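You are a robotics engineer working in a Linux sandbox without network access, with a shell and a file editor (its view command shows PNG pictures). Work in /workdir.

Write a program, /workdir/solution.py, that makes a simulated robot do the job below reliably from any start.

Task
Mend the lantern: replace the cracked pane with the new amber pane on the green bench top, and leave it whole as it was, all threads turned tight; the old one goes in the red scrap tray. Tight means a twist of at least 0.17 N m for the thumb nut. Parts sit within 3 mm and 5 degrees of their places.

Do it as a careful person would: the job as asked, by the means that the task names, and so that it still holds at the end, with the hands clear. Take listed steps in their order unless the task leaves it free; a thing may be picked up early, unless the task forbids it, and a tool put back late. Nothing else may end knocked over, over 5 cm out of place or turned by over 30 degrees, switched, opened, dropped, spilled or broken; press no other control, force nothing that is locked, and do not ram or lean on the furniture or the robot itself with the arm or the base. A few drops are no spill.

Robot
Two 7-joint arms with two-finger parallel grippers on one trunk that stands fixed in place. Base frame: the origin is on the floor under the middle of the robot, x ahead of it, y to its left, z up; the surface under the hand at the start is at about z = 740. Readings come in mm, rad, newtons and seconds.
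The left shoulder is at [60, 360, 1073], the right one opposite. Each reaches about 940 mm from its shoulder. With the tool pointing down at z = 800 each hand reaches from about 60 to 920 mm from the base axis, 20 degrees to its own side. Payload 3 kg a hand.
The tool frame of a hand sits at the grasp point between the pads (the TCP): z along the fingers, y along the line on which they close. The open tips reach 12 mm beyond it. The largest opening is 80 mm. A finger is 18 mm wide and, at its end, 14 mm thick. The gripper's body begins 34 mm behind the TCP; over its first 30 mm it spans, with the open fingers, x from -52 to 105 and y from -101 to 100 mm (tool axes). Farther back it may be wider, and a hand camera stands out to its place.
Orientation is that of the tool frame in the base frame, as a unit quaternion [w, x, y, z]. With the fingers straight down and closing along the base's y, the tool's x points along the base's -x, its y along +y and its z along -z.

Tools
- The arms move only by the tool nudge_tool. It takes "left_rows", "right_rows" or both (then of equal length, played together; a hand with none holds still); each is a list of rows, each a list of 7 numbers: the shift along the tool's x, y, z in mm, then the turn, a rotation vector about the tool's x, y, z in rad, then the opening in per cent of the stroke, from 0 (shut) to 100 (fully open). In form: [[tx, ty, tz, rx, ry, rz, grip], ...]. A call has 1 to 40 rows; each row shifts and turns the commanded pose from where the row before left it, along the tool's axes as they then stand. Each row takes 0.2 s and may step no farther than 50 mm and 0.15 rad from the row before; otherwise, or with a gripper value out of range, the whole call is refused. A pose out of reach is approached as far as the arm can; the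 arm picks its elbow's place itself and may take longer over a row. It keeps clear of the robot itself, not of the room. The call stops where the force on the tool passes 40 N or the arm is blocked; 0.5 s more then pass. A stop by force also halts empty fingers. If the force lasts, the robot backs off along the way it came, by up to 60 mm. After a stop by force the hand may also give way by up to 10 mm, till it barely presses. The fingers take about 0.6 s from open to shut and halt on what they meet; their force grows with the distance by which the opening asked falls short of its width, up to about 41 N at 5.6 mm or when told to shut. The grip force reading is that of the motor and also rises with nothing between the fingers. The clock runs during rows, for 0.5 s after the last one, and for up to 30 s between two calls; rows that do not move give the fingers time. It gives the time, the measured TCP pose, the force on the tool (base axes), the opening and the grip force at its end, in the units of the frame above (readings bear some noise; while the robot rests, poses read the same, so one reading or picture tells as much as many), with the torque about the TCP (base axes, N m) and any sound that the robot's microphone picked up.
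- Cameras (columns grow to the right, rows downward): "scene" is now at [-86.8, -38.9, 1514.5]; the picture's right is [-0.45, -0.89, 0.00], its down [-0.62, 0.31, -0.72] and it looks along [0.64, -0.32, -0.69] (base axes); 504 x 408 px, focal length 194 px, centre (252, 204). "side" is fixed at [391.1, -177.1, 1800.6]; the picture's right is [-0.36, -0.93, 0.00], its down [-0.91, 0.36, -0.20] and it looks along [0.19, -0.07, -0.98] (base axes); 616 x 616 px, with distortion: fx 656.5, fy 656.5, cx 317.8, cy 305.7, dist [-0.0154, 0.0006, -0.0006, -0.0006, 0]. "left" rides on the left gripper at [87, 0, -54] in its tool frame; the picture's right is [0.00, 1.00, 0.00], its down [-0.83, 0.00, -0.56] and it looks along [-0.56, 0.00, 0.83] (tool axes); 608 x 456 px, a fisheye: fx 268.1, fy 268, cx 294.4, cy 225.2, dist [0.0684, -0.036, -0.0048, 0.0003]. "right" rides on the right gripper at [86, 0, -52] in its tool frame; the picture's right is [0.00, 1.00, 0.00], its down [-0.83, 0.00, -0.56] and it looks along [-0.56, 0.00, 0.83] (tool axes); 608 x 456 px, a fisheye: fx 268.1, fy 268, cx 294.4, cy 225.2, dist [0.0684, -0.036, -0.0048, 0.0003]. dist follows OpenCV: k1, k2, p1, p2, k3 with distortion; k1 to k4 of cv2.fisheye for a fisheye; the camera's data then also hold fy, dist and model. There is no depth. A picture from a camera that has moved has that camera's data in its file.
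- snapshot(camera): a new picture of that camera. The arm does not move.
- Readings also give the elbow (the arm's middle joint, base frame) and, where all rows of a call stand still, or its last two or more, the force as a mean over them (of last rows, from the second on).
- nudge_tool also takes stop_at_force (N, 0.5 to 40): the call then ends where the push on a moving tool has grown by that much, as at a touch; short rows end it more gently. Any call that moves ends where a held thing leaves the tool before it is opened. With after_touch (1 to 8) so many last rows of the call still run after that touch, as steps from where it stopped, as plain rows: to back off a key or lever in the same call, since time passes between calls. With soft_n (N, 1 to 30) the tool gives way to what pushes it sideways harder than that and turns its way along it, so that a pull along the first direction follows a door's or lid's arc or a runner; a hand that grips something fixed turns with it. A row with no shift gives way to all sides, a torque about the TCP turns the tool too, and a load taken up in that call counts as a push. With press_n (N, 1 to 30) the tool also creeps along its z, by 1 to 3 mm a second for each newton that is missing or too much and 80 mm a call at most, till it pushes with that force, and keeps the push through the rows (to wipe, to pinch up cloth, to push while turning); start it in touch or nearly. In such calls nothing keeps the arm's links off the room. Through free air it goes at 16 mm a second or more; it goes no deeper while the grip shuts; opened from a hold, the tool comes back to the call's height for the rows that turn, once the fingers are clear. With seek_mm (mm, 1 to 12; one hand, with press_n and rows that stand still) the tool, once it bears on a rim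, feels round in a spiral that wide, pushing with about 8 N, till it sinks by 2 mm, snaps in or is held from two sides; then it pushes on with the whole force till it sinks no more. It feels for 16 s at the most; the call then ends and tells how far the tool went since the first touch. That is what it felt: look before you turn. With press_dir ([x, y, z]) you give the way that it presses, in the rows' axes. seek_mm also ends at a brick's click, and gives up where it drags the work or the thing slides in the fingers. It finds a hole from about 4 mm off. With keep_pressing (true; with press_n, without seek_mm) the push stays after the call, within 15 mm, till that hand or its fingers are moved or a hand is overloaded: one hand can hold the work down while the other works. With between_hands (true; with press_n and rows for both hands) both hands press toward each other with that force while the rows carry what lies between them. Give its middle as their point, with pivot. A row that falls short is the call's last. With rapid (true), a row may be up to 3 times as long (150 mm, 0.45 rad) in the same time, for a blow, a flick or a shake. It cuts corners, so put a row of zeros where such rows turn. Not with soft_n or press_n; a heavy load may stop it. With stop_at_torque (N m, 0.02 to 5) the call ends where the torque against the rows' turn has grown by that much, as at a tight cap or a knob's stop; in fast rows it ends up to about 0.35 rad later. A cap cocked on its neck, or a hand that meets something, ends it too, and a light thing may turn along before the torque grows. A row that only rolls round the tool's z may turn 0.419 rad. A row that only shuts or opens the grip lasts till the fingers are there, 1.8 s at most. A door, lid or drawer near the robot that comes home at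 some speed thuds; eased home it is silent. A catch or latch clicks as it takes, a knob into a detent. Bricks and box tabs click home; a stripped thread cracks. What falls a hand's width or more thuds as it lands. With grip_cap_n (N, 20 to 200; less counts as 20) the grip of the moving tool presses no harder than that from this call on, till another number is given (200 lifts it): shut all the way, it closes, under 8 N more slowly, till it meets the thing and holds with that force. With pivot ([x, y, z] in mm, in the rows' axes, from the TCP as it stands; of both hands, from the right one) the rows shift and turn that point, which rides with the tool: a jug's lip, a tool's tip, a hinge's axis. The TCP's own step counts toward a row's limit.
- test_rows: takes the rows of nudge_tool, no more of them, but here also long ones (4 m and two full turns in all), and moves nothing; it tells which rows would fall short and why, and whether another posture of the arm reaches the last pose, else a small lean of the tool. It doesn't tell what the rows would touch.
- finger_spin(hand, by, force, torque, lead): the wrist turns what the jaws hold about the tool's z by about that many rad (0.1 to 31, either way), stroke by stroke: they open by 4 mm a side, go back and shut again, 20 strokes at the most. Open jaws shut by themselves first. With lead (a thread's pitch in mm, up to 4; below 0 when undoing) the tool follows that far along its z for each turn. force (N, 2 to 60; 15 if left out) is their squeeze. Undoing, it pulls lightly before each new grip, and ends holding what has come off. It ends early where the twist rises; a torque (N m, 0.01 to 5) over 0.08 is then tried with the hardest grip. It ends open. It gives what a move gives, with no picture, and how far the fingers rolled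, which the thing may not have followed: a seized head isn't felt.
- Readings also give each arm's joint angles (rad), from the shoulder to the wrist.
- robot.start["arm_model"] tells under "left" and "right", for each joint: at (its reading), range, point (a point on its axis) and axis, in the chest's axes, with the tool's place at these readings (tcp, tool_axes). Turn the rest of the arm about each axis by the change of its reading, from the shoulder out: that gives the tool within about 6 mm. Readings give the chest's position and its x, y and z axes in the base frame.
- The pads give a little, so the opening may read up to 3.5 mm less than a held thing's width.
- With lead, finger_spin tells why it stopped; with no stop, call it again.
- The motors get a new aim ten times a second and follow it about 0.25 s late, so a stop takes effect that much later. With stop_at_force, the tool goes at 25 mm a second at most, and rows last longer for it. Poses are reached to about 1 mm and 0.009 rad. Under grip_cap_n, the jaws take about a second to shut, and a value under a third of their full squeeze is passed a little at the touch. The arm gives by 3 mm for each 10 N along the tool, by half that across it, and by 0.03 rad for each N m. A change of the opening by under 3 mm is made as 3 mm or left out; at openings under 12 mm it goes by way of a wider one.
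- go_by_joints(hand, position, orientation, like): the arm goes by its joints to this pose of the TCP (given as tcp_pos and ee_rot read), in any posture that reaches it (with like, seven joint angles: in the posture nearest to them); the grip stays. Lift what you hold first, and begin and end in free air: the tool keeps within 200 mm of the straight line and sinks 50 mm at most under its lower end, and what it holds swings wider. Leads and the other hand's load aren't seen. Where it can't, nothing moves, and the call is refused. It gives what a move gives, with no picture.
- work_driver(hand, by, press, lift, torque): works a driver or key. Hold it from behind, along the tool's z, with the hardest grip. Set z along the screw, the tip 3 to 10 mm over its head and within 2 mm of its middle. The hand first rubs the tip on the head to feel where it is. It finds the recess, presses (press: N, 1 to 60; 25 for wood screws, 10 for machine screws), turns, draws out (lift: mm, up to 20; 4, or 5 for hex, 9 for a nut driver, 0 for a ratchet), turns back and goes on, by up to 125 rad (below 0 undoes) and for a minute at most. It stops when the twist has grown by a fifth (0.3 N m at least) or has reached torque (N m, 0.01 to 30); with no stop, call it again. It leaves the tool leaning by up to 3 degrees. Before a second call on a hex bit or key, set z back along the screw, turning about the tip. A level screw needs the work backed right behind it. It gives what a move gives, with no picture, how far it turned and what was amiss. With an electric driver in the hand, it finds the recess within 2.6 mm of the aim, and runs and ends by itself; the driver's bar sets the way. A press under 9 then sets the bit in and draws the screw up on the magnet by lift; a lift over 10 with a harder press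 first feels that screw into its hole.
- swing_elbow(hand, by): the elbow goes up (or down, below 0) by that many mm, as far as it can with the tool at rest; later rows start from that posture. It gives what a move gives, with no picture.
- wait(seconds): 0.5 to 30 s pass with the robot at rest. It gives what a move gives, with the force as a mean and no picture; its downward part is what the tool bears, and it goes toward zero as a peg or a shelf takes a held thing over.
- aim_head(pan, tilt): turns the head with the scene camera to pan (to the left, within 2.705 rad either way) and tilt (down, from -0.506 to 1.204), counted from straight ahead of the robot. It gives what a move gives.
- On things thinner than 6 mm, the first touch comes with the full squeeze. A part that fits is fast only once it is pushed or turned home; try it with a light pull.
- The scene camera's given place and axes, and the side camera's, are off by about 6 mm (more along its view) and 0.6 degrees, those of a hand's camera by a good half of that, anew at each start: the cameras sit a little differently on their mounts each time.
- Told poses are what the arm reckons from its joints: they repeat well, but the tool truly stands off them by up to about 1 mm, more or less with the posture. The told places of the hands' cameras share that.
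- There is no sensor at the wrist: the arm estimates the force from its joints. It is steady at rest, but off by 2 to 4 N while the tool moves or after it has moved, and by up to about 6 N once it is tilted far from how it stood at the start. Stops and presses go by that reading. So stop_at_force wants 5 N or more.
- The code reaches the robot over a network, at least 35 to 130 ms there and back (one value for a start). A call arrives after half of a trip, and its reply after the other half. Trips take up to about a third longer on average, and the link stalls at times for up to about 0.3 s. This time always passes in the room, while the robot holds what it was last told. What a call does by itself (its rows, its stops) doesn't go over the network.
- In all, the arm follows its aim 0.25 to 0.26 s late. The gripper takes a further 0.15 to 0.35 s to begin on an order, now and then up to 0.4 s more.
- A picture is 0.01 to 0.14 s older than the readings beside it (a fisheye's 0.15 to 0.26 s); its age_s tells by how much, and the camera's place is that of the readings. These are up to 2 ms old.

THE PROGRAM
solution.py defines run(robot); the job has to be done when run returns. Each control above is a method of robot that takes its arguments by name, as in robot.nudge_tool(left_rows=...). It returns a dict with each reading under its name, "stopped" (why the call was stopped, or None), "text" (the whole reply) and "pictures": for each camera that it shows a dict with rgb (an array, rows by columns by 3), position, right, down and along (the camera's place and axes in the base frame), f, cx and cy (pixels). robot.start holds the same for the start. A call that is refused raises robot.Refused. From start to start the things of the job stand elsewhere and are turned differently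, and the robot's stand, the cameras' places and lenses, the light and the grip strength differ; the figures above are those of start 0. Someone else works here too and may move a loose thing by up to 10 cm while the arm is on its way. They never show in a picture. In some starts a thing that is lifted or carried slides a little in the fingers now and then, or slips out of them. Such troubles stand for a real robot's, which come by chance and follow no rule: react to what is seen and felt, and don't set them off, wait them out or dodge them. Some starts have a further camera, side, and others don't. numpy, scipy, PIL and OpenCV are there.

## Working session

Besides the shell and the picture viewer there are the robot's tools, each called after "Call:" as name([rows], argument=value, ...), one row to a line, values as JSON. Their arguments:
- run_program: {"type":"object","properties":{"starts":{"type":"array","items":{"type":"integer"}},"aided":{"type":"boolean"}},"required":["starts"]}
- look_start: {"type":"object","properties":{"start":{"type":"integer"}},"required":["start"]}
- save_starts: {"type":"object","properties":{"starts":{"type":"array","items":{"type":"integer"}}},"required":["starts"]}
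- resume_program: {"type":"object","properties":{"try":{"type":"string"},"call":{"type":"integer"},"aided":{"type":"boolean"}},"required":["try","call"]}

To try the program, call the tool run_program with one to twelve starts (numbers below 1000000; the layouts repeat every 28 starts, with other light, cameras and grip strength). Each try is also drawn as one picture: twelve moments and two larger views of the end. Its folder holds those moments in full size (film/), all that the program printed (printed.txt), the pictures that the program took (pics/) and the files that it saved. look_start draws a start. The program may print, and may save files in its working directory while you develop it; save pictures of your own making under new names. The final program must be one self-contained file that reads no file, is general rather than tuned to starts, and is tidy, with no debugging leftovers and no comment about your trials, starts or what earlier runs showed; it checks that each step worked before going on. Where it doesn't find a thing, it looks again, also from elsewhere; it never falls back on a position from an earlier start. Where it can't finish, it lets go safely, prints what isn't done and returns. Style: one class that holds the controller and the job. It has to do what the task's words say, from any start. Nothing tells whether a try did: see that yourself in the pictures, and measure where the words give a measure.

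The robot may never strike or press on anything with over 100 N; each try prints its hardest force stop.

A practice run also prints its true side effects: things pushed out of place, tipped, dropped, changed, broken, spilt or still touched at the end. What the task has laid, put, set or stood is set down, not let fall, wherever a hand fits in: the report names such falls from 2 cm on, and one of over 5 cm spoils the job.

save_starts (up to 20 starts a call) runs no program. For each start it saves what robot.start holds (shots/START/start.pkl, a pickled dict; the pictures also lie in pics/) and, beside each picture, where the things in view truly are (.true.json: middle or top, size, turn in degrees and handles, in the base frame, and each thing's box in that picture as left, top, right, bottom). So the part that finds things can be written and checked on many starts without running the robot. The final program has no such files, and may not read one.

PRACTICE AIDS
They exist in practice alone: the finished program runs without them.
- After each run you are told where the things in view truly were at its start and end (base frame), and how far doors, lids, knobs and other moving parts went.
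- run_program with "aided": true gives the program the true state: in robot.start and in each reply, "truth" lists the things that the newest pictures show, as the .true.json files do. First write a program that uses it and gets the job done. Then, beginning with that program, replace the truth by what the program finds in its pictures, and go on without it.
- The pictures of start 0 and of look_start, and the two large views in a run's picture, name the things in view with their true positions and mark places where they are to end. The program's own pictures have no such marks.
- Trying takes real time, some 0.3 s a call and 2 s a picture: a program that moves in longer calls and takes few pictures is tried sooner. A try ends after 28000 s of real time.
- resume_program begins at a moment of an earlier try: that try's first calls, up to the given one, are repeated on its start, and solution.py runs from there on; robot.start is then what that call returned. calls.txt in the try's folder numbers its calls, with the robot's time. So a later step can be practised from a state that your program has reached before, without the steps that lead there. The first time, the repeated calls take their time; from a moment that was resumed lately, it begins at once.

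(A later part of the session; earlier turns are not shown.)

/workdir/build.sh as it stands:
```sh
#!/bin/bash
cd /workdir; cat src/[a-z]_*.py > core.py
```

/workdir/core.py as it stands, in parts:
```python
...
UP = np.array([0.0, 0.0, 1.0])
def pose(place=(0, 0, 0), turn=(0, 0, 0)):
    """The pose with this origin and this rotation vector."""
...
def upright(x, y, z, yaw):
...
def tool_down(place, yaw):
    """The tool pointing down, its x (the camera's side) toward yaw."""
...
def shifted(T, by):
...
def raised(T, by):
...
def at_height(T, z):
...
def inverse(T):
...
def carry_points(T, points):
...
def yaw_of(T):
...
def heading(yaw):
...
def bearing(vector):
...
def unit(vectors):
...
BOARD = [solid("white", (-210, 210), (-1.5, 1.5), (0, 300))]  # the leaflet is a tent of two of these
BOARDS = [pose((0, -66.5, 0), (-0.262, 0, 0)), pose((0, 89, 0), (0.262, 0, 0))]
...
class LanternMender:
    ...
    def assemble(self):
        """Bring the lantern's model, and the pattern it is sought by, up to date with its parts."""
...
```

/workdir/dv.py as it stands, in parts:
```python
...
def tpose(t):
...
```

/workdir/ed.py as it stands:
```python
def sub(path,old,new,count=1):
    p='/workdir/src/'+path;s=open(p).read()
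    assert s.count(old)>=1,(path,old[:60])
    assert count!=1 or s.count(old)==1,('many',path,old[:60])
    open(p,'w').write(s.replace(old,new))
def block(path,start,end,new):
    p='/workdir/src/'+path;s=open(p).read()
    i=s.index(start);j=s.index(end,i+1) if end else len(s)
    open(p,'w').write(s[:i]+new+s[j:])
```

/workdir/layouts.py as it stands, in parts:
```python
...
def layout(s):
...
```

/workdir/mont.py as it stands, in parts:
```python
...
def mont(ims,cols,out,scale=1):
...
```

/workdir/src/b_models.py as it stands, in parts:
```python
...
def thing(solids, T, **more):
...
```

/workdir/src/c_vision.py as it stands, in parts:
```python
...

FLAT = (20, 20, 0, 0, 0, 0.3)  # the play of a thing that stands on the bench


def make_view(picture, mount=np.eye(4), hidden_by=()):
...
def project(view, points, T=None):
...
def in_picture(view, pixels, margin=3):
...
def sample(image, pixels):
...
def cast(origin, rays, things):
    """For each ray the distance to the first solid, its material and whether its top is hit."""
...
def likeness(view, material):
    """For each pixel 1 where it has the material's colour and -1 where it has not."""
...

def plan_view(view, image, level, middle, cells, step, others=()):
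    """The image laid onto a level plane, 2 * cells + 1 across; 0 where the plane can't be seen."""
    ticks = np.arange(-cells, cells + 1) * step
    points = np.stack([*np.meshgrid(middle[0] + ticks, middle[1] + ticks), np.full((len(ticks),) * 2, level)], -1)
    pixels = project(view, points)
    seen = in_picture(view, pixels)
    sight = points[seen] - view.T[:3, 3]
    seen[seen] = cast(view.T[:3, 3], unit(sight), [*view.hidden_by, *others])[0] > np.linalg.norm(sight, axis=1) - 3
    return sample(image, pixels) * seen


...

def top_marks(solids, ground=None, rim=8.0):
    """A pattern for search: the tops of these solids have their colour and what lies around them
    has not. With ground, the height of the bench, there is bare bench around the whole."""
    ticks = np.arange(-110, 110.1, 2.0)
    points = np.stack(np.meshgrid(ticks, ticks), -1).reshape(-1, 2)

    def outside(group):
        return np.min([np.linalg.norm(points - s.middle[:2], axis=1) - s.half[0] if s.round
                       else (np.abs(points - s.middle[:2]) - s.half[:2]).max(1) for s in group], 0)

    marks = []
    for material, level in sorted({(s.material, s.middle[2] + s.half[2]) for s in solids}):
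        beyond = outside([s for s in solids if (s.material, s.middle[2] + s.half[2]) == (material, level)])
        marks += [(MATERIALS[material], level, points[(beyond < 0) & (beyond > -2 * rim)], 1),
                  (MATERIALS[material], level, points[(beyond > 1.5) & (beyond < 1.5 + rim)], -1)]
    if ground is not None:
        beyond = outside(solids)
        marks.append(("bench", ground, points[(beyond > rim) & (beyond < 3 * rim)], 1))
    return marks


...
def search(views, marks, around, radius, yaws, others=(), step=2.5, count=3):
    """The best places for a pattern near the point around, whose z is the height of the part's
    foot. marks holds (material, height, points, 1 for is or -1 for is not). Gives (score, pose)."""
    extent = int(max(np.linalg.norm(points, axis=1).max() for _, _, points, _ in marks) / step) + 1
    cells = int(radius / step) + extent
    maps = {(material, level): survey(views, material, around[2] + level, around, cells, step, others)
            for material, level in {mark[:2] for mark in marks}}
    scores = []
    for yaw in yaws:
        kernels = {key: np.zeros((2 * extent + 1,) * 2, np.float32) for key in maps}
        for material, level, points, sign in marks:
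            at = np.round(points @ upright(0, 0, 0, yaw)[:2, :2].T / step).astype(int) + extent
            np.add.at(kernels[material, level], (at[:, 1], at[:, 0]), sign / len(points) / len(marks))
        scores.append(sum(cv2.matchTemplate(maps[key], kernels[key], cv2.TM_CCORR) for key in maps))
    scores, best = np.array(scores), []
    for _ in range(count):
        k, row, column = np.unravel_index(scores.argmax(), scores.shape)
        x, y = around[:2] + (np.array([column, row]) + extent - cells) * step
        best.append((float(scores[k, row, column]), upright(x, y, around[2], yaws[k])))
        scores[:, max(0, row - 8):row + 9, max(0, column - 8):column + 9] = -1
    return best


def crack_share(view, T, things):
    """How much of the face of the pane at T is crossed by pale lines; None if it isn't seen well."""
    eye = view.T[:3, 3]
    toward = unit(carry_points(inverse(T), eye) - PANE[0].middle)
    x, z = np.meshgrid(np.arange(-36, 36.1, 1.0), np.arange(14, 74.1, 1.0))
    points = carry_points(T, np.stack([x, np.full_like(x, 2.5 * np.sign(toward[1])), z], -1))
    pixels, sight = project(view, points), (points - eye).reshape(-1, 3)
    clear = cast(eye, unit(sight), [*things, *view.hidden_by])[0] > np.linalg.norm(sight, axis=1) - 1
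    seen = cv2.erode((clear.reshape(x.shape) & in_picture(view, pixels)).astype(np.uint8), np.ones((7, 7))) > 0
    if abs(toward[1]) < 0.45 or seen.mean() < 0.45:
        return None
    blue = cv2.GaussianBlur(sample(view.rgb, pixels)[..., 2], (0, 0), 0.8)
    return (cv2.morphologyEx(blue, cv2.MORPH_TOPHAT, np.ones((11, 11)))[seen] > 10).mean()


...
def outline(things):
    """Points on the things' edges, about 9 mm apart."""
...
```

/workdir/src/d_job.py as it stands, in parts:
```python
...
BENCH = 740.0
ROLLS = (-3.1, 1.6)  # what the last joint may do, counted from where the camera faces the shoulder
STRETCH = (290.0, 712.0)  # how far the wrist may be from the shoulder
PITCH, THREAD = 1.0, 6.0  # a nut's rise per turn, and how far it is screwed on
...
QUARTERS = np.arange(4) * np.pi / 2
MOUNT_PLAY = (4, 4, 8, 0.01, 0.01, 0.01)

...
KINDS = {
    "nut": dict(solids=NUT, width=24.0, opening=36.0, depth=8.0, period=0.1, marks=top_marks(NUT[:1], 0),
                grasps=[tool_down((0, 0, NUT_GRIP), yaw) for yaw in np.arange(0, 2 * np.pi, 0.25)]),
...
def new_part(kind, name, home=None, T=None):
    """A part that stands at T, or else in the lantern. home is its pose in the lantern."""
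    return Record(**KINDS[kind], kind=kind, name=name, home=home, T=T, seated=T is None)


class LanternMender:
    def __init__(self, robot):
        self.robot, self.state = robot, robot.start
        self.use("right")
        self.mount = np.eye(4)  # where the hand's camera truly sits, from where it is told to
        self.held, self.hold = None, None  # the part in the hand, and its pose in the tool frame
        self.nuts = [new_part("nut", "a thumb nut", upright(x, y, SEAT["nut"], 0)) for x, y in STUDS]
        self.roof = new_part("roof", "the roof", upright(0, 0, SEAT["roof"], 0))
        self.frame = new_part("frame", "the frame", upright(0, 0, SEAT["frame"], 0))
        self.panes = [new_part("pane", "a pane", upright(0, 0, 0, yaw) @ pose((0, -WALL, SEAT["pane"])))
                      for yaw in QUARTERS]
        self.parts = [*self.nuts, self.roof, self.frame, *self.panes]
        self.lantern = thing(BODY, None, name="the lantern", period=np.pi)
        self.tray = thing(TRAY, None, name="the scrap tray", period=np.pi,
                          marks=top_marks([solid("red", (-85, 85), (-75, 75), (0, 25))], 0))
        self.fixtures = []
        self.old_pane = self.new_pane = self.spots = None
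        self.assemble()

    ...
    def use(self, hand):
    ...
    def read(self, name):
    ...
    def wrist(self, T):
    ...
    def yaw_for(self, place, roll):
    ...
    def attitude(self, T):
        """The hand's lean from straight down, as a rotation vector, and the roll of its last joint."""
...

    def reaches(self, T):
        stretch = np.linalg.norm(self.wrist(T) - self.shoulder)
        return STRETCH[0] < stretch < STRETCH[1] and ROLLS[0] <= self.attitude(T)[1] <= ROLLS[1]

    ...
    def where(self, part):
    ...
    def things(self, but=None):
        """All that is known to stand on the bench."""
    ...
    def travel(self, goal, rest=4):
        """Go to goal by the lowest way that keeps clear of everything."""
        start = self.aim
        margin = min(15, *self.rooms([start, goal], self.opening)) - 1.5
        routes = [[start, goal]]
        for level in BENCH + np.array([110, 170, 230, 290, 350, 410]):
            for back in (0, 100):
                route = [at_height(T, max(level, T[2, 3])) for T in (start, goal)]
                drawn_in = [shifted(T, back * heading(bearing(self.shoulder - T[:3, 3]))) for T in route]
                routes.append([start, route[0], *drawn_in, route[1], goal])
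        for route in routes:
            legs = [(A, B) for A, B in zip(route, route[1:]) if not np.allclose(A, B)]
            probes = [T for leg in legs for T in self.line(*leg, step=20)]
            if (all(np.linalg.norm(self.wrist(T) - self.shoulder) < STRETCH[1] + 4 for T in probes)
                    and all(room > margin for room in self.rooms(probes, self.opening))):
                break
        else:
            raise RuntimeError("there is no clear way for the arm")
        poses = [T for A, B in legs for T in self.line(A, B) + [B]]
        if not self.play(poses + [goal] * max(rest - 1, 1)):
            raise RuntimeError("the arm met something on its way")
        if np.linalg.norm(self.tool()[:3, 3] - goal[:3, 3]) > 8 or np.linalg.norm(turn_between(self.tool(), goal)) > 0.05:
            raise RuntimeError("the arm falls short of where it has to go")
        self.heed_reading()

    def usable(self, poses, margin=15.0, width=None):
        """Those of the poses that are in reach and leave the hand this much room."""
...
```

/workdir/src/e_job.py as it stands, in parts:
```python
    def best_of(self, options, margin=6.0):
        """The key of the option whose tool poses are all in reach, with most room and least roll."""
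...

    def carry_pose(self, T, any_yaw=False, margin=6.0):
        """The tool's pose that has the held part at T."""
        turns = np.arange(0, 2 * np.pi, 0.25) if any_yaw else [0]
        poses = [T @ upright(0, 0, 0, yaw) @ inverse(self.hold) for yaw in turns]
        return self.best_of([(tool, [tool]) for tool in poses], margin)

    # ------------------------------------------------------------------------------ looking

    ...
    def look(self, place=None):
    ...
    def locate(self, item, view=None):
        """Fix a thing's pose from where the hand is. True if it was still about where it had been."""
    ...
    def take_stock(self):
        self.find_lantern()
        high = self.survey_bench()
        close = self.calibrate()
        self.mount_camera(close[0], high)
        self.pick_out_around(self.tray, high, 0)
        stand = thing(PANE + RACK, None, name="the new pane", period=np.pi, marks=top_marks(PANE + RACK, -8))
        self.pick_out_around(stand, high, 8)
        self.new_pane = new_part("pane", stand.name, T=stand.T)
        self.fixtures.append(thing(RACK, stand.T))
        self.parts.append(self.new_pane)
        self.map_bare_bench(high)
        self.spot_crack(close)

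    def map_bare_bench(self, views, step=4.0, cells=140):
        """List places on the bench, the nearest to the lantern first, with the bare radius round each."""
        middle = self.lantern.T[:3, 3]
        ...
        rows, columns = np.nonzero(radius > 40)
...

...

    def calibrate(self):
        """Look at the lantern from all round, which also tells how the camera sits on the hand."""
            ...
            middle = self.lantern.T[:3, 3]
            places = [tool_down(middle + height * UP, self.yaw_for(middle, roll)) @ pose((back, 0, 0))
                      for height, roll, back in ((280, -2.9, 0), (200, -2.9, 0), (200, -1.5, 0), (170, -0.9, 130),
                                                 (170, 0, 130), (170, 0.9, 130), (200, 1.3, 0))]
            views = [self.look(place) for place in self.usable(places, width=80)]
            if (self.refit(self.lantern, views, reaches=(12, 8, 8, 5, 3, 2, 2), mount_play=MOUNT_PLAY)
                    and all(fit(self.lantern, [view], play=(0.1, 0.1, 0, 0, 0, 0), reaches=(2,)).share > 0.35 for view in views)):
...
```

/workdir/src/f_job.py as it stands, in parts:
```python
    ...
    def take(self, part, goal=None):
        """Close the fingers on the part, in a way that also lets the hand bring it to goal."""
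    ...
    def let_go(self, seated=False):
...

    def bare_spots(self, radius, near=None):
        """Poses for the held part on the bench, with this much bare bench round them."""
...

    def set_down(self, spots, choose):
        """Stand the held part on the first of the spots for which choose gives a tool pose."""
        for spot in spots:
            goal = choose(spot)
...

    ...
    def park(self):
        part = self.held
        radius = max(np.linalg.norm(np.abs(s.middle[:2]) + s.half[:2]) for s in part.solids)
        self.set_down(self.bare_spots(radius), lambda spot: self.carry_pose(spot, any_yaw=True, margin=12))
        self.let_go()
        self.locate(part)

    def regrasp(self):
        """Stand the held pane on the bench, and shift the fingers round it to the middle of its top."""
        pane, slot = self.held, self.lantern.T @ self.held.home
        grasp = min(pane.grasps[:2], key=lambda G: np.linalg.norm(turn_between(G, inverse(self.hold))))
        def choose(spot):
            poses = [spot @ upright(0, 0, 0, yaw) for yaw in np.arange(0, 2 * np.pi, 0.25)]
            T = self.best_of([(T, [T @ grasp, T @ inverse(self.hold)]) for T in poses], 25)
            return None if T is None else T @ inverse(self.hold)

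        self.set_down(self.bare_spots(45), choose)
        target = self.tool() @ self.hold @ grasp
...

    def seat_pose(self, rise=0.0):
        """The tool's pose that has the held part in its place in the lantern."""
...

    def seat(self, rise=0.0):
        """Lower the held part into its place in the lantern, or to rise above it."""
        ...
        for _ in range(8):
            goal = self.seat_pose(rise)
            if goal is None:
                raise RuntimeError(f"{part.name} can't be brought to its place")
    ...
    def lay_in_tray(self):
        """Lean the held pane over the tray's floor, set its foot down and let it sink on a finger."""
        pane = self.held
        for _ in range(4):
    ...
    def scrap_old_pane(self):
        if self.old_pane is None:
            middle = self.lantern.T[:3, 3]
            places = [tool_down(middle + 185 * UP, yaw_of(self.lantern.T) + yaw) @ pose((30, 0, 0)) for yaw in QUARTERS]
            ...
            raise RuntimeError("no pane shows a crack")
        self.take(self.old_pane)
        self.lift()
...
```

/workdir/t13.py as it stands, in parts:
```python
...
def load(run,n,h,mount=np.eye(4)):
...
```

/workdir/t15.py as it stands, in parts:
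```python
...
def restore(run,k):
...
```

View /workdir/my/m.png

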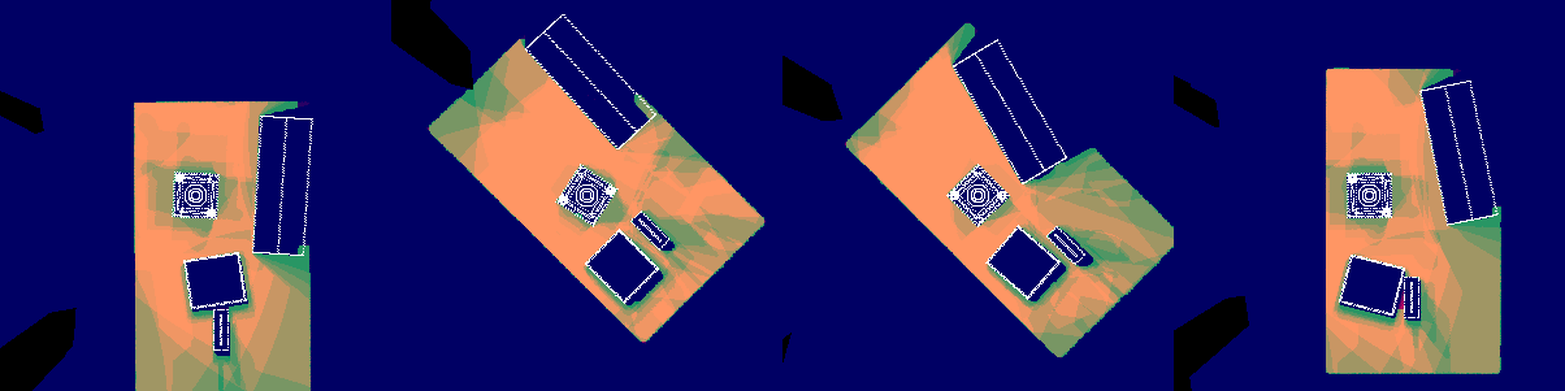

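```bash
cd /workdir && cat > e1.py <<'E'
from ed import *
sub('d_job.py','STRETCH = (290.0, 712.0)','STRETCH = (250.0, 712.0)')
sub('d_job.py','MOUNT_PLAY = (4,','CELL = 4.0  # the grid of the map of the bench\nMOUNT_PLAY = (4,')
sub('d_job.py','self.old_pane = self.new_pane = self.spots = None','self.old_pane = self.new_pane = self.cells = self.bare = None')
sub('d_job.py','depth=8.0, period=0.1,','depth=8.0, period=0.25,')
block('c_vision.py','def plan_view(','def top_marks(','''def level_grid(middle, cells, step):
    """The points of a level square around middle, 2 * cells + 1 across."""
    ticks = np.arange(-cells, cells + 1) * step
    return middle + np.stack([*np.meshgrid(ticks, ticks), np.zeros((len(ticks),) * 2)], -1)


def plan_view(view, material, grid, others=()):
    """The likeness to the material at each point of the grid; 0 where the point can't be seen."""
    pixels = project(view, grid)
    seen = in_picture(view, pixels)
    sight = grid[seen] - view.T[:3, 3]
    seen[seen] = cast(view.T[:3, 3], unit(sight), [*view.hidden_by, *others])[0] > np.linalg.norm(sight, axis=1) - 3
    return sample(likeness(view, material), pixels) * seen


def survey(views, material, grid, others):
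    """The likeness to the material on the grid, as the mean of the views that see each point."""
    plans = np.array([plan_view(view, material, grid, others) for view in views])
    return (plans.sum(0) / np.maximum(np.count_nonzero(plans, 0), 1)).astype(np.float32)


''')
sub('c_vision.py','survey(views, material, around[2] + level, around, cells, step, others)','survey(views, material, level_grid(around + level * UP, cells, step), others)')
s=open('src/c_vision.py').read()
s+='''

def footprint(item, corner):
    """The polygon that the item covers on a map whose first cell lies at corner."""
    return cv2.convexHull(np.round((outline([item]) - corner)[:, :2] / CELL).astype(np.int32))
'''
open('src/c_vision.py','w').write(s)
sub('d_job.py','CELL = 4.0  # the grid of the map of the bench\n','')
sub('c_vision.py','FLAT = (20, 20, 0, 0, 0, 0.3)  # the play of a thing that stands on the bench\n','FLAT = (20, 20, 0, 0, 0, 0.3)  # the play of a thing that stands on the bench\nCELL = 4.0  # the grid of the map of the bench\n')
block('e_job.py','    def carry_pose(','    # ------------------------------------------------------------------------------ looking','''    def carry_pose(self, T, period, margin):
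        """The tool's pose that has the held part at T, or turned from there by some periods."""
        poses = [T @ upright(0, 0, 0, yaw) @ inverse(self.hold) for yaw in np.arange(0, 6.28, period)]
        return self.best_of([(tool, [tool]) for tool in poses], margin)

''')
sub('e_job.py','self.map_bare_bench(high)','self.map_bare_bench(high + close)')
block('e_job.py','    def map_bare_bench(','    def calibrate(','''    def map_bare_bench(self, views):
        self.cells = level_grid(self.lantern.T[:3, 3], 150, CELL)
        seen = np.max([plan_view(view, "bench", self.cells) for view in views], 0) > 0.5
        self.bare = cv2.morphologyEx(seen.astype(np.uint8), cv2.MORPH_CLOSE, np.ones((3, 3)))

    def side_lookouts(self):
        """For each pane a pose, if there is one, from which the camera sees it from outside."""
        middle, places = self.lantern.T[:3, 3], []
        for pane in self.panes:
            outward = bearing(self.where(pane)[:3, 3] - middle)
            poses = [tool_down(middle + 170 * UP + far * heading(outward + aside), outward + turn) @ pose((-87, 0, 0))
                     for far in (217, 185, 155) for aside in (0, 0.4, -0.4) for turn in (0, 0.45, -0.45, 0.9, -0.9)]
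            places += self.usable(poses, width=self.opening)[:1]
        return places

    def spot_crack(self, views):
        """Take as the old pane the one that shows pale lines, or else the only one that can't be seen."""
        shares = np.array([max(crack_share(view, self.where(pane), [self.lantern]) for view in views)
                           for pane in self.panes])
        second, most = np.sort(shares)[-2:]
        if most > 0.1 and most > 2 * second:
            self.old_pane = self.panes[shares.argmax()]
        elif most < 0.06 and (shares < 0).sum() == 1:
            self.old_pane = self.panes[shares.argmin()]
        else:
            raise RuntimeError("it isn't clear which pane is cracked")
        self.old_pane.name, self.new_pane.home = "the cracked pane", self.old_pane.home

''')
sub('c_vision.py',"crossed by pale lines; None if it isn't seen well","crossed by pale lines; -1 if it isn't seen well")
sub('c_vision.py',"seen.mean() < 0.45:\n        return None","seen.mean() < 0.45:\n        return -1.0")
sub('e_job.py','''            places = [tool_down(middle + height * UP, self.yaw_for(middle, roll)) @ pose((back, 0, 0))
                      for height, roll, back in ((280, -2.9, 0), (200, -2.9, 0), (200, -1.5, 0), (170, -0.9, 130),
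                                                 (170, 0, 130), (170, 0.9, 130), (200, 1.3, 0))]
            views = [self.look(place) for place in self.usable(places, width=80)]
''','''            above = [tool_down(middle + height * UP, self.yaw_for(middle, roll))
                     for height, roll in ((280, -3.0), (200, -2.9), (200, -1.5), (200, 1.3))]
            places = self.usable(above, width=self.opening) + self.side_lookouts()
            views = [self.look(place) for place in sorted(places, key=lambda T: self.attitude(T)[1])]
''')
block('f_job.py','    def bare_spots(','    def set_down(','''    def bare_spots(self, part):
        """Poses for the part on bare bench; those with much room and near the lantern come first."""
        free = self.bare.copy()
        for item in self.things():
            cv2.fillConvexPoly(free, footprint(item, self.cells[0, 0]), 0)
        clearance = cv2.distanceTransform(np.pad(free, 1), cv2.DIST_L2, 5)[1:-1, 1:-1] * CELL
        places, spots = self.cells[::4, ::4], []
        for yaw in np.arange(0, part.period, np.pi / 12):
            shape = np.zeros((49, 49), np.uint8)
            cv2.fillConvexPoly(shape, footprint(thing(part.solids, upright(0, 0, 0, yaw)), -24 * CELL), 1)
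            room = cv2.erode(clearance, shape)[::4, ::4]
            merit = 8 * np.minimum(room, 48) - np.linalg.norm(places - self.lantern.T[:3, 3], axis=-1)
            spots += [(m, place, yaw) for m, place in zip(merit[room > 14], places[room > 14])]
        return (upright(*place, yaw) for _, place, yaw in sorted(spots, key=lambda spot: -spot[0]))

''')
sub('f_job.py','''        radius = max(np.linalg.norm(np.abs(s.middle[:2]) + s.half[:2]) for s in part.solids)
        self.set_down(self.bare_spots(radius), lambda spot: self.carry_pose(spot, any_yaw=True, margin=12))
''','''        self.set_down(lambda spot: self.carry_pose(spot, part.period, 12))
''')
sub('f_job.py','''    def set_down(self, spots, choose):
        """Stand the held part on the first of the spots for which choose gives a tool pose."""
        for spot in spots:''','''    def set_down(self, choose):
        """Stand the held part on the first bare spot for which choose gives a tool pose."""
        for spot in self.bare_spots(self.held):''')
sub('f_job.py',"pane, slot = self.held, self.lantern.T @ self.held.home","pane = self.held")
sub('f_job.py','''            poses = [spot @ upright(0, 0, 0, yaw) for yaw in np.arange(0, 2 * np.pi, 0.25)]
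''','''            poses = [spot, spot @ upright(0, 0, 0, np.pi)]
''')
sub('f_job.py','self.set_down(self.bare_spots(45), choose)','self.set_down(choose)')
block('f_job.py','    def seat_pose(','    def seat(','')
sub('f_job.py','''            goal = self.seat_pose(rise)
''','''            goal = self.carry_pose(self.lantern.T @ raised(part.home, rise), part.period if part.kind == "nut" else np.pi, 1)
''')
block('f_job.py','        if self.old_pane is None:\n            middle','        self.take(self.old_pane)','')
E
python3 e1.py && ./build.sh && sed -i 's/if r is not None: log(.    crack./if r>=0: log("    crack"/' harness.py && cat > t19.py <<'E'
from dv import *
from layouts import layout
class R:
    start=pickle.load(open('shots/0/start.pkl','rb'))
def build(s):
    L=layout(s);R.start=pickle.load(open(f'shots/{s}/start.pkl','rb'));m=LanternMender(R)
    m.lantern.T=tpose(L['white lantern']);m.lantern.T[2,3]=740
    m.use('left' if m.lantern.T[1,3]>0 else 'right')
    if 'leaflet' in L:
        t=L['leaflet'];T=upright(*t['centre'][:2],740,np.radians(t['yaw']));m.fixtures=[thing(BOARD,T@b) for b in BOARDS]
    if 'red scrap tray' in L: m.tray.T=tpose(L['red scrap tray'])
    return m,L
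if __name__=='__main__':
  out=[]
  for s in range(28):
    m,L=build(s);t=time.time();P=m.side_lookouts();t=time.time()-t
    c=m.lantern.T[:3,3]
    best=[]
    for pane in m.panes:
        W=m.where(pane);o=unit((W[:3,3]-c)*(1,1,0))
        best.append(max(unit(carry_points(T,(87,0,-54))-W[:3,3]-43*UP)@o for T in P))
    out.append(f"{s}:{len(P)} "+'/'.join(f'{b:.2f}' for b in best))
  print(*out,t,sep=' | ')
E
python3 t19.py
```

```text
0:4 0.70/0.70/0.70/0.70 | 1:4 0.70/0.70/0.70/0.62 | 2:4 0.70/0.70/0.45/0.70 | 3:4 0.62/0.70/0.62/0.70 | 4:4 0.70/0.70/0.70/0.70 | 5:4 0.70/0.70/0.62/0.70 | 6:4 0.70/0.70/0.70/0.70 | 7:4 0.70/0.62/0.70/0.70 | 8:4 0.70/0.70/0.70/0.70 | 9:4 0.70/0.62/0.62/0.70 | 10:4 0.70/0.70/0.62/0.70 | 11:4 0.70/0.62/0.70/0.70 | 12:4 0.70/0.70/0.54/0.70 | 13:4 0.70/0.70/0.62/0.70 | 14:4 0.70/0.70/0.45/0.70 | 15:4 0.70/0.70/0.54/0.70 | 16:4 0.70/0.70/0.70/0.70 | 17:4 0.70/0.70/0.70/0.70 | 18:4 0.70/0.70/0.45/0.70 | 19:4 0.70/0.70/0.62/0.70 | 20:4 0.70/0.70/0.54/0.70 | 21:4 0.70/0.62/0.70/0.70 | 22:4 0.62/0.70/0.70/0.70 | 23:4 0.62/0.70/0.70/0.70 | 24:4 0.70/0.70/0.45/0.70 | 25:4 0.70/0.62/0.70/0.70 | 26:4 0.70/0.70/0.70/0.70 | 27:4 0.70/0.62/0.70/0.70 | 0.5887877941131592
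```

```bash
cd /workdir && printf 'import sys;sys.path.insert(0,"/workdir")\nimport harness\ndef run(robot):\n    harness.run(robot)\n' > solution.py; cp solution.py stub.py
```

```text
(no output)
```

Call:
run_program(starts=[3,12], aided=true)

```text
start 3: the program ran to its end; ended at 277 s after 120 calls; force stops 0; side effects: ln frame is still touched; picture: runs/026_start3/film.png
truly, at the start (base frame, mm): white lantern middle [443.0, -189.0, 807.0], turned -93.0 degrees; amber pane middle [446.0, -137.0, 795.0], turned -3.0 degrees; amber pane middle [441.0, -241.0, 795.0], turned -3.0 degrees; amber pane middle [520.0, -605.0, 791.0], turned -90.0 degrees; lantern frame middle [443.0, -189.0, 847.0], turned -93.0 degrees; lantern roof middle [443.0, -189.0, 878.0], turned -93.0 degrees; thumb nut middle [394.0, -135.0, 871.0], turned -93.0 degrees; thumb nut middle [493.0, -244.0, 871.0], turned -93.0 degrees; cracked pane middle [391.0, -187.0, 795.0], turned -93.0 degrees; red scrap tray top [502.0, -452.0, 744.0], turned 9.0 degrees; red scrap tray middle [502.0, -452.0, 752.0], turned 9.0 degrees; leaflet middle [696.0, -161.0, 885.0], turned -93.0 degrees; light switch rocker middle [785.0, 150.0, 1193.0], turned to 7.0 degrees (shut -7.0, open 7.0)
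truly, at the end (base frame, mm): white lantern middle [443.0, -189.0, 807.0], turned -91.0 degrees; amber pane middle [495.0, -191.0, 795.0], turned -91.0 degrees; amber pane middle [444.0, -137.0, 795.0], turned -1.0 degrees; amber pane middle [442.0, -242.0, 795.0], turned -1.0 degrees; amber pane middle [520.0, -605.0, 791.0], turned -90.0 degrees; lantern frame middle [348.0, -351.0, 872.0], turned -126.0 degrees; lantern roof middle [500.0, -4.0, 764.0], turned -90.0 degrees; thumb nut middle [371.0, -52.0, 751.0], turned -105.0 degrees; thumb nut middle [419.0, -324.0, 751.0], turned 48.0 degrees; cracked pane middle [391.0, -188.0, 795.0], turned -91.0 degrees; red scrap tray top [502.0, -452.0, 744.0], turned 9.0 degrees; red scrap tray middle [502.0, -452.0, 752.0], turned 9.0 degrees; leaflet middle [696.0, -161.0, 885.0], turned -93.0 degrees
truly, parts that move: light switch rocker turns from -7 (shut) to 7 (open) degrees: 7 at the start, 7 to 7 on the way, 7 at the end
Stopped: the arm falls short of where it has to go. Not done: take off the frame, put the cracked pane in the tray, put in the new pane, put on the frame, put on the roof, screw on the first nut, screw on the second nut, draw back.

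start 12: the program ran to its end; ended at 292 s after 125 calls; force stops 0; side effects: ln frame is still touched; picture: runs/026_start12/film.png
truly, at the start (base frame, mm): white lantern middle [594.0, 235.0, 807.0], turned -45.0 degrees; amber pane middle [557.0, 272.0, 795.0], turned 45.0 degrees; amber pane middle [866.0, 81.0, 791.0], turned -45.0 degrees; lantern frame middle [594.0, 235.0, 847.0], turned -45.0 degrees; lantern roof middle [594.0, 235.0, 878.0], turned -45.0 degrees; thumb nut middle [520.0, 235.0, 871.0], turned -45.0 degrees; thumb nut middle [667.0, 235.0, 871.0], turned -45.0 degrees; cracked pane middle [557.0, 198.0, 795.0], turned -45.0 degrees; red scrap tray top [733.0, 30.0, 744.0], turned -41.0 degrees; leaflet middle [679.0, 485.0, 885.0], turned -59.0 degrees; red scrap tray middle [733.0, 30.0, 752.0], turned -41.0 degrees
truly, at the end (base frame, mm): white lantern middle [594.0, 236.0, 807.0], turned -44.0 degrees; amber pane middle [631.0, 273.0, 795.0], turned -44.0 degrees; amber pane middle [557.0, 273.0, 795.0], turned 45.0 degrees; amber pane middle [632.0, 199.0, 795.0], turned 46.0 degrees; amber pane middle [866.0, 81.0, 791.0], turned -45.0 degrees; lantern frame middle [595.0, 236.0, 891.0], turned -44.0 degrees; lantern roof middle [410.0, 419.0, 764.0], turned 45.0 degrees; thumb nut middle [554.0, 386.0, 751.0], turned 12.0 degrees; thumb nut middle [491.0, 323.0, 751.0], turned -149.0 degrees; cracked pane middle [558.0, 198.0, 795.0], turned -44.0 degrees; red scrap tray top [733.0, 30.0, 744.0], turned -41.0 degrees; red scrap tray middle [733.0, 30.0, 752.0], turned -41.0 degrees; leaflet middle [679.0, 485.0, 885.0], turned -59.0 degrees
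Stopped: there is no place to put the frame. Not done: take off the frame, put the cracked pane in the tray, put in the new pane, put on the frame, put on the roof, screw on the first nut, screw on the second nut, draw back.
```

```bash
cd /workdir && for s in 3 12; do grep -E "crack|==" runs/026_start$s/log.txt | cut -c1-100; sed -n '/== step 4/,$p' runs/026_start$s/log.txt | grep -v "^  File\|^    [a-z]*(" | cut -c1-220 | head -40; done
```

```text
== step 0 find the things call 0 t 0 real 0 cpu 0
    crack (494.3,-190.8,752.0 yaw87.3 tilt0.0) 0.0
    crack (444.8,-136.4,752.0 yaw177.3 tilt0.0) 0.01
    crack (390.4,-186.0,752.0 yaw-92.7 tilt0.0) 0.177
    crack (439.9,-240.3,752.0 yaw-2.7 tilt0.0) 0.013
== step 1 take off the first nut call 29 t 44 real 41 cpu 9
== step 2 take off the second nut call 63 t 141 real 145 cpu 10
== step 3 take off the roof call 100 t 242 real 267 cpu 12
== step 4 take off the frame call 113 t 264 real 286 cpu 13
== end call 120 t 277 real 298 cpu 14
== step 4 take off the frame call 113 t 264 real 286 cpu 13
 > take the frame
  #114 [268] 17  p[440.3, -241.2, 890.0] F[2.1, 0.7, 2.4] Mz-0.13 w41.6 q7 -0.424
  #115 snap
    fit white lantern 1v share 0.64 n348 (441.5,-189.2,740.0 yaw88.6 tilt0.0) moved[0.01 0.24 0.  ] err[-1.48 -0.19  0.  ] -0.4 tilt0
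  #116 [270] 2  p[440.1, -241.0, 880.1] F[1.2, 1.8, 1.4] Mz-0.06 w41.6 q7 -0.435
  #117 [271] 6 {'stop_at_force': 6} p[440.5, -240.4, 853.7] F[0.9, 0.7, 0.8] Mz-0.09 w41.6 q7 -0.473
  #118 [272] 1  p[440.3, -241.3, 854.1] F[-0.6, -0.2, 1.6] Mz-0.06 w23.4 q7 -0.473
 > lift
  #119 [274] 6  p[439.7, -240.8, 898.1] F[-1.8, -0.6, -0.6] Mz-0.27 w23.4 q7 -0.408
 > park
  #120 [277] 27  p[316.5, -393.7, 879.3] F[0.3, -0.3, -0.2] Mz-0.23 w23.4 q7 -0.379
Traceback (most recent call last):
RuntimeError: the arm falls short of where it has to go

== end call 120 t 277 real 298 cpu 14
== step 0 find the things call 0 t 0 real 0 cpu 0
    crack (630.9,271.9,752.0 yaw134.9 tilt0.0) 0.005
    crack (557.3,272.0,752.0 yaw-135.1 tilt0.0) 0.0
    crack (557.2,198.5,752.0 yaw-45.1 tilt0.0) 0.273
    crack (630.7,198.3,752.0 yaw44.9 tilt0.0) 0.002
== step 1 take off the first nut call 29 t 47 real 43 cpu 9
== step 2 take off the second nut call 70 t 157 real 161 cpu 10
== step 3 take off the roof call 104 t 254 real 278 cpu 12
== step 4 take off the frame call 118 t 279 real 297 cpu 13
== end call 125 t 292 real 307 cpu 13
== step 4 take off the frame call 118 t 279 real 297 cpu 13
 > take the frame
  #119 [284] 22  p[558.0, 198.1, 888.2] F[2.9, -0.5, -1.0] Mz0.11 w41.8 q7 -0.209
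  #120 snap
    fit white lantern 1v share 0.68 n362 (594.7,235.9,740.0 yaw135.6 tilt0.0) moved[0.15 0.26 0.  ] err[ 0.68 -0.06  0.  ] -0.4 tilt0
  #121 [286] 2  p[557.7, 197.8, 879.5] F[1.5, -0.8, -0.1] Mz0.11 w41.8 q7 -0.185
  #122 [287] 2  p[558.2, 198.4, 879.2] F[2.0, -0.8, 0.0] Mz0.04 w41.8 q7 -0.187
  #123 [288] 6 {'stop_at_force': 6} p[558.3, 198.6, 853.6] F[1.9, 0.0, -1.2] Mz0.09 w41.8 q7 -0.131
  #124 [290] 1  p[558.4, 198.7, 853.5] F[2.0, 0.0, -1.5] Mz0.08 w23.5 q7 -0.131
 > lift
  #125 [292] 6  p[558.7, 198.3, 897.6] F[1.6, -0.5, -3.1] Mz0.07 w23.5 q7 -0.225
 > park
Traceback (most recent call last):
RuntimeError: there is no place to put the frame

== end call 125 t 292 real 307 cpu 13
```

```bash
cd /workdir && cat > t20.py <<'E'
from t15 import *
m=restore('026_start12',4)
part=m.frame
places=[m.where(part)]
G=m.best_of([(G,[T@G for T in places]) for G in part.grasps]);print(G)
m.held=part;m.hold=inverse(G);part.seated=False;m.assemble()
S=list(m.bare_spots(part));print(len(S))
for T in S[:3]:
    print(T[:3,3],yaw_of(T),m.carry_pose(T,part.period,12))
print(m.parts.index(part), part in (m.roof,))
E
python3 t20.py
```

```text
[[ 1. -0. -0.  0.]
 [-0. -1. -0. 52.]
 [ 0.  0. -1. 14.]
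 [ 0.  0.  0.  1.]]
360
[922.032 227.181 740.   ] 0.7853981633974484 None
[938.032 227.181 740.   ] 0.7853981633974484 None
[938.032 211.181 740.   ] 0.7853981633974484 None
3 False
```

```bash
cd /workdir && cat > e2.py <<'E'
from ed import *
block('f_job.py','    def bare_spots(','        clearance =','''    def bare_spots(self, part):
        """Poses for the part on bare bench; those with enough room and near the lantern come first."""
        free = self.bare.copy()
        booked = [thing(other.solids, other.spot) for other in self.parts
                  if other is not part and other.spot is not None]
        for item in self.things() + booked:
            cv2.fillConvexPoly(free, footprint(item, self.cells[0, 0]), 0)
''')
sub('f_job.py','np.minimum(room, 48)','np.minimum(room, self.leeway)')
sub('f_job.py','    def set_down(','''    def plan_parking(self):
        """Book places for the two big parts, so that the nuts are put elsewhere."""
        def handy(part, T):
            return self.best_of([(G, [T @ G, self.where(part) @ G]) for G in part.grasps], 3) is not None

        for self.leeway in (36, 24, 15):
            self.roof.spot = self.frame.spot = None
            for part in (self.roof, self.frame):
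                part.spot = next((T for T in self.bare_spots(part) if self.fits_at(part, T)), None)
            if self.frame.spot is not None:
                return
        raise RuntimeError("there is no room on the bench for the lantern's parts")

    def set_down(''')
block('f_job.py','        def handy(','        for self.leeway','')
sub('f_job.py','if self.fits_at(part, T)), None)','if self.usable([T @ G for G in part.grasps], 20)), None)')
sub('f_job.py','''        self.let_go()
        self.locate(part)''','''        part.spot = None
        self.let_go()
        self.locate(part)''')
sub('e_job.py','        self.spot_crack(close)\n','        self.spot_crack(close)\n        self.plan_parking()\n')
sub('d_job.py','home=home, T=T, seated=T is None)','home=home, T=T, seated=T is None, spot=None)')
sub('d_job.py','self.cells = self.bare = None','self.cells = self.bare = self.leeway = None')
block('d_job.py','        routes = [[start, goal]]','        for route in routes:','''        routes = [[start, goal]]
        for back in (0, 100):
            for level in BENCH + np.arange(80, 420, 30):
                route = [at_height(T, max(level, T[2, 3])) for T in (start, goal)]
                drawn_in = [shifted(T, back * heading(bearing(self.shoulder - T[:3, 3]))) for T in route]
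                routes.append([start, route[0], *drawn_in, route[1], goal])
''')
sub('d_job.py','''            if (all(np.linalg.norm(self.wrist(T) - self.shoulder) < STRETCH[1] + 4 for T in probes)
''','''            if (all(STRETCH[0] - 25 < self.stretch(T) < STRETCH[1] + 4 for T in probes)
''')
sub('d_job.py','''    def reaches(self, T):
        stretch = np.linalg.norm(self.wrist(T) - self.shoulder)
        return STRETCH[0] < stretch < STRETCH[1] and''','''    def stretch(self, T):
        return np.linalg.norm(self.wrist(T) - self.shoulder)

    def reaches(self, T):
        return STRETCH[0] < self.stretch(T) < STRETCH[1] and''')
E
python3 e2.py && ./build.sh && cat > t20.py <<'E'
from t15 import *
def draw(m,extra=()):
    im=np.dstack([m.bare*60,m.bare*120,m.bare*60]).astype(np.uint8);c=m.cells[0,0]
    for p in outline(m.things()): im[int((p[1]-c[1])/4+.5),int((p[0]-c[0])/4+.5)]=255
    for p in outline(extra) if extra else []: im[int((p[1]-c[1])/4+.5),int((p[0]-c[0])/4+.5)]=(255,255,0)
    return im[::-1]
def simulate(m):
    for p in m.parts: p.spot=None
    t=time.time();m.plan_parking();print('plan',m.leeway,round(time.time()-t,1),end=' ')
    for part in (*m.nuts,m.roof,m.frame):
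        t=time.time()
        G=m.best_of([(G,[m.where(part)@G]) for G in part.grasps])
        m.held=part;m.hold=inverse(G);part.seated=False;m.assemble()
        for spot in m.bare_spots(part):
            goal=m.carry_pose(spot,part.period,12)
            if goal is not None: break
        else: print('NO',part.name);return
        part.T=goal@m.hold;part.spot=None;m.held=None;print(round(time.time()-t,1),end=' ')
    print()
if __name__=='__main__':
    ims=[]
    for s in (3,12):
        m=restore(f'026_start{s}',1);simulate(m);ims.append(draw(m))
    mont(ims,4,'my/m.png',1.5)
E
python3 t20.py
```

```text
plan 36 0.3 1.5 1.2 0.1 0.1 
plan 36 0.4 0.5 0.3 0.1 0.2 
```

View /workdir/my/m.png

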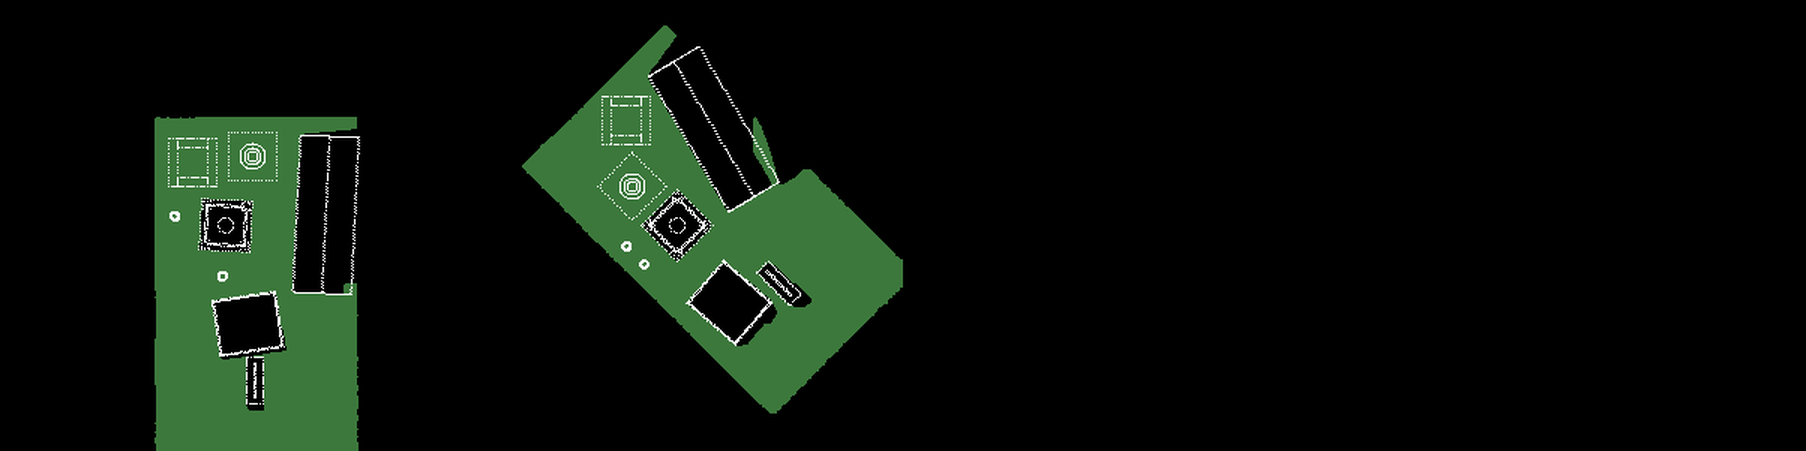

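Call:
run_program(starts=[3,12], aided=true)

```text
start 3: the program ran to its end; ended at 381 s after 174 calls; force stops 0; side effects: none; picture: runs/027_start3/film.png
truly, at the start (base frame, mm): white lantern middle [443.0, -189.0, 807.0], turned -93.0 degrees; amber pane middle [446.0, -137.0, 795.0], turned -3.0 degrees; amber pane middle [441.0, -241.0, 795.0], turned -3.0 degrees; amber pane middle [520.0, -605.0, 791.0], turned -90.0 degrees; lantern frame middle [443.0, -189.0, 847.0], turned -93.0 degrees; lantern roof middle [443.0, -189.0, 878.0], turned -93.0 degrees; thumb nut middle [394.0, -135.0, 871.0], turned -93.0 degrees; thumb nut middle [493.0, -244.0, 871.0], turned -93.0 degrees; cracked pane middle [391.0, -187.0, 795.0], turned -93.0 degrees; red scrap tray top [502.0, -452.0, 744.0], turned 9.0 degrees; red scrap tray middle [502.0, -452.0, 752.0], turned 9.0 degrees; leaflet middle [696.0, -161.0, 885.0], turned -93.0 degrees; light switch rocker middle [785.0, 150.0, 1193.0], turned to 7.0 degrees (shut -7.0, open 7.0)
truly, at the end (base frame, mm): white lantern middle [443.0, -188.0, 807.0], turned -92.0 degrees; amber pane middle [495.0, -191.0, 795.0], turned -92.0 degrees; amber pane middle [445.0, -137.0, 795.0], turned -2.0 degrees; amber pane middle [441.0, -241.0, 795.0], turned -2.0 degrees; amber pane middle [391.0, -187.0, 795.0], turned 88.0 degrees; lantern frame middle [374.0, 1.0, 747.0], turned 80.0 degrees; lantern roof middle [516.0, -5.0, 764.0], turned -90.0 degrees; thumb nut middle [307.0, -165.0, 751.0], turned -74.0 degrees; thumb nut middle [434.0, -325.0, 751.0], turned 45.0 degrees; cracked pane middle [504.0, -466.0, 746.0], turned -171.0 degrees; red scrap tray top [502.0, -452.0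, 744.0], turned 9.0 degrees; leaflet middle [696.0, -161.0, 885.0], turned -93.0 degrees
truly, parts that move: light switch rocker turns from -7 (shut) to 7 (open) degrees: 7 at the start, 7 to 7 on the way, 7 at the end
Stopped: the frame slipped out of the fingers. Not done: put on the frame, put on the roof, screw on the first nut, screw on the second nut, draw back.

start 12: the program ran to its end; ended at 321 s after 151 calls; force stops 0; side effects: none; picture: runs/027_start12/film.png
truly, at the start (base frame, mm): white lantern middle [594.0, 235.0, 807.0], turned -45.0 degrees; amber pane middle [557.0, 272.0, 795.0], turned 45.0 degrees; amber pane middle [866.0, 81.0, 791.0], turned -45.0 degrees; lantern frame middle [594.0, 235.0, 847.0], turned -45.0 degrees; lantern roof middle [594.0, 235.0, 878.0], turned -45.0 degrees; thumb nut middle [520.0, 235.0, 871.0], turned -45.0 degrees; thumb nut middle [667.0, 235.0, 871.0], turned -45.0 degrees; cracked pane middle [557.0, 198.0, 795.0], turned -45.0 degrees; red scrap tray top [733.0, 30.0, 744.0], turned -41.0 degrees; leaflet middle [679.0, 485.0, 885.0], turned -59.0 degrees; red scrap tray middle [733.0, 30.0, 752.0], turned -41.0 degrees
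truly, at the end (base frame, mm): white lantern middle [595.0, 236.0, 807.0], turned -44.0 degrees; amber pane middle [631.0, 273.0, 795.0], turned -44.0 degrees; amber pane middle [557.0, 272.0, 795.0], turned 46.0 degrees; amber pane middle [632.0, 199.0, 795.0], turned 46.0 degrees; amber pane middle [866.0, 81.0, 791.0], turned -45.0 degrees; lantern frame middle [410.0, 499.0, 747.0], turned -45.0 degrees; lantern roof middle [490.0, 355.0, 764.0], turned -45.0 degrees; thumb nut middle [538.0, 99.0, 751.0], turned 168.0 degrees; thumb nut middle [490.0, 146.0, 751.0], turned -136.0 degrees; cracked pane middle [558.0, 198.0, 795.0], turned -44.0 degrees; red scrap tray top [733.0, 30.0, 744.0], turned -41.0 degrees; leaflet middle [679.0, 485.0, 885.0], turned -59.0 degrees
Stopped: the cracked pane is out of reach. Not done: put the cracked pane in the tray, put in the new pane, put on the frame, put on the roof, screw on the first nut, screw on the second nut, draw back.
```

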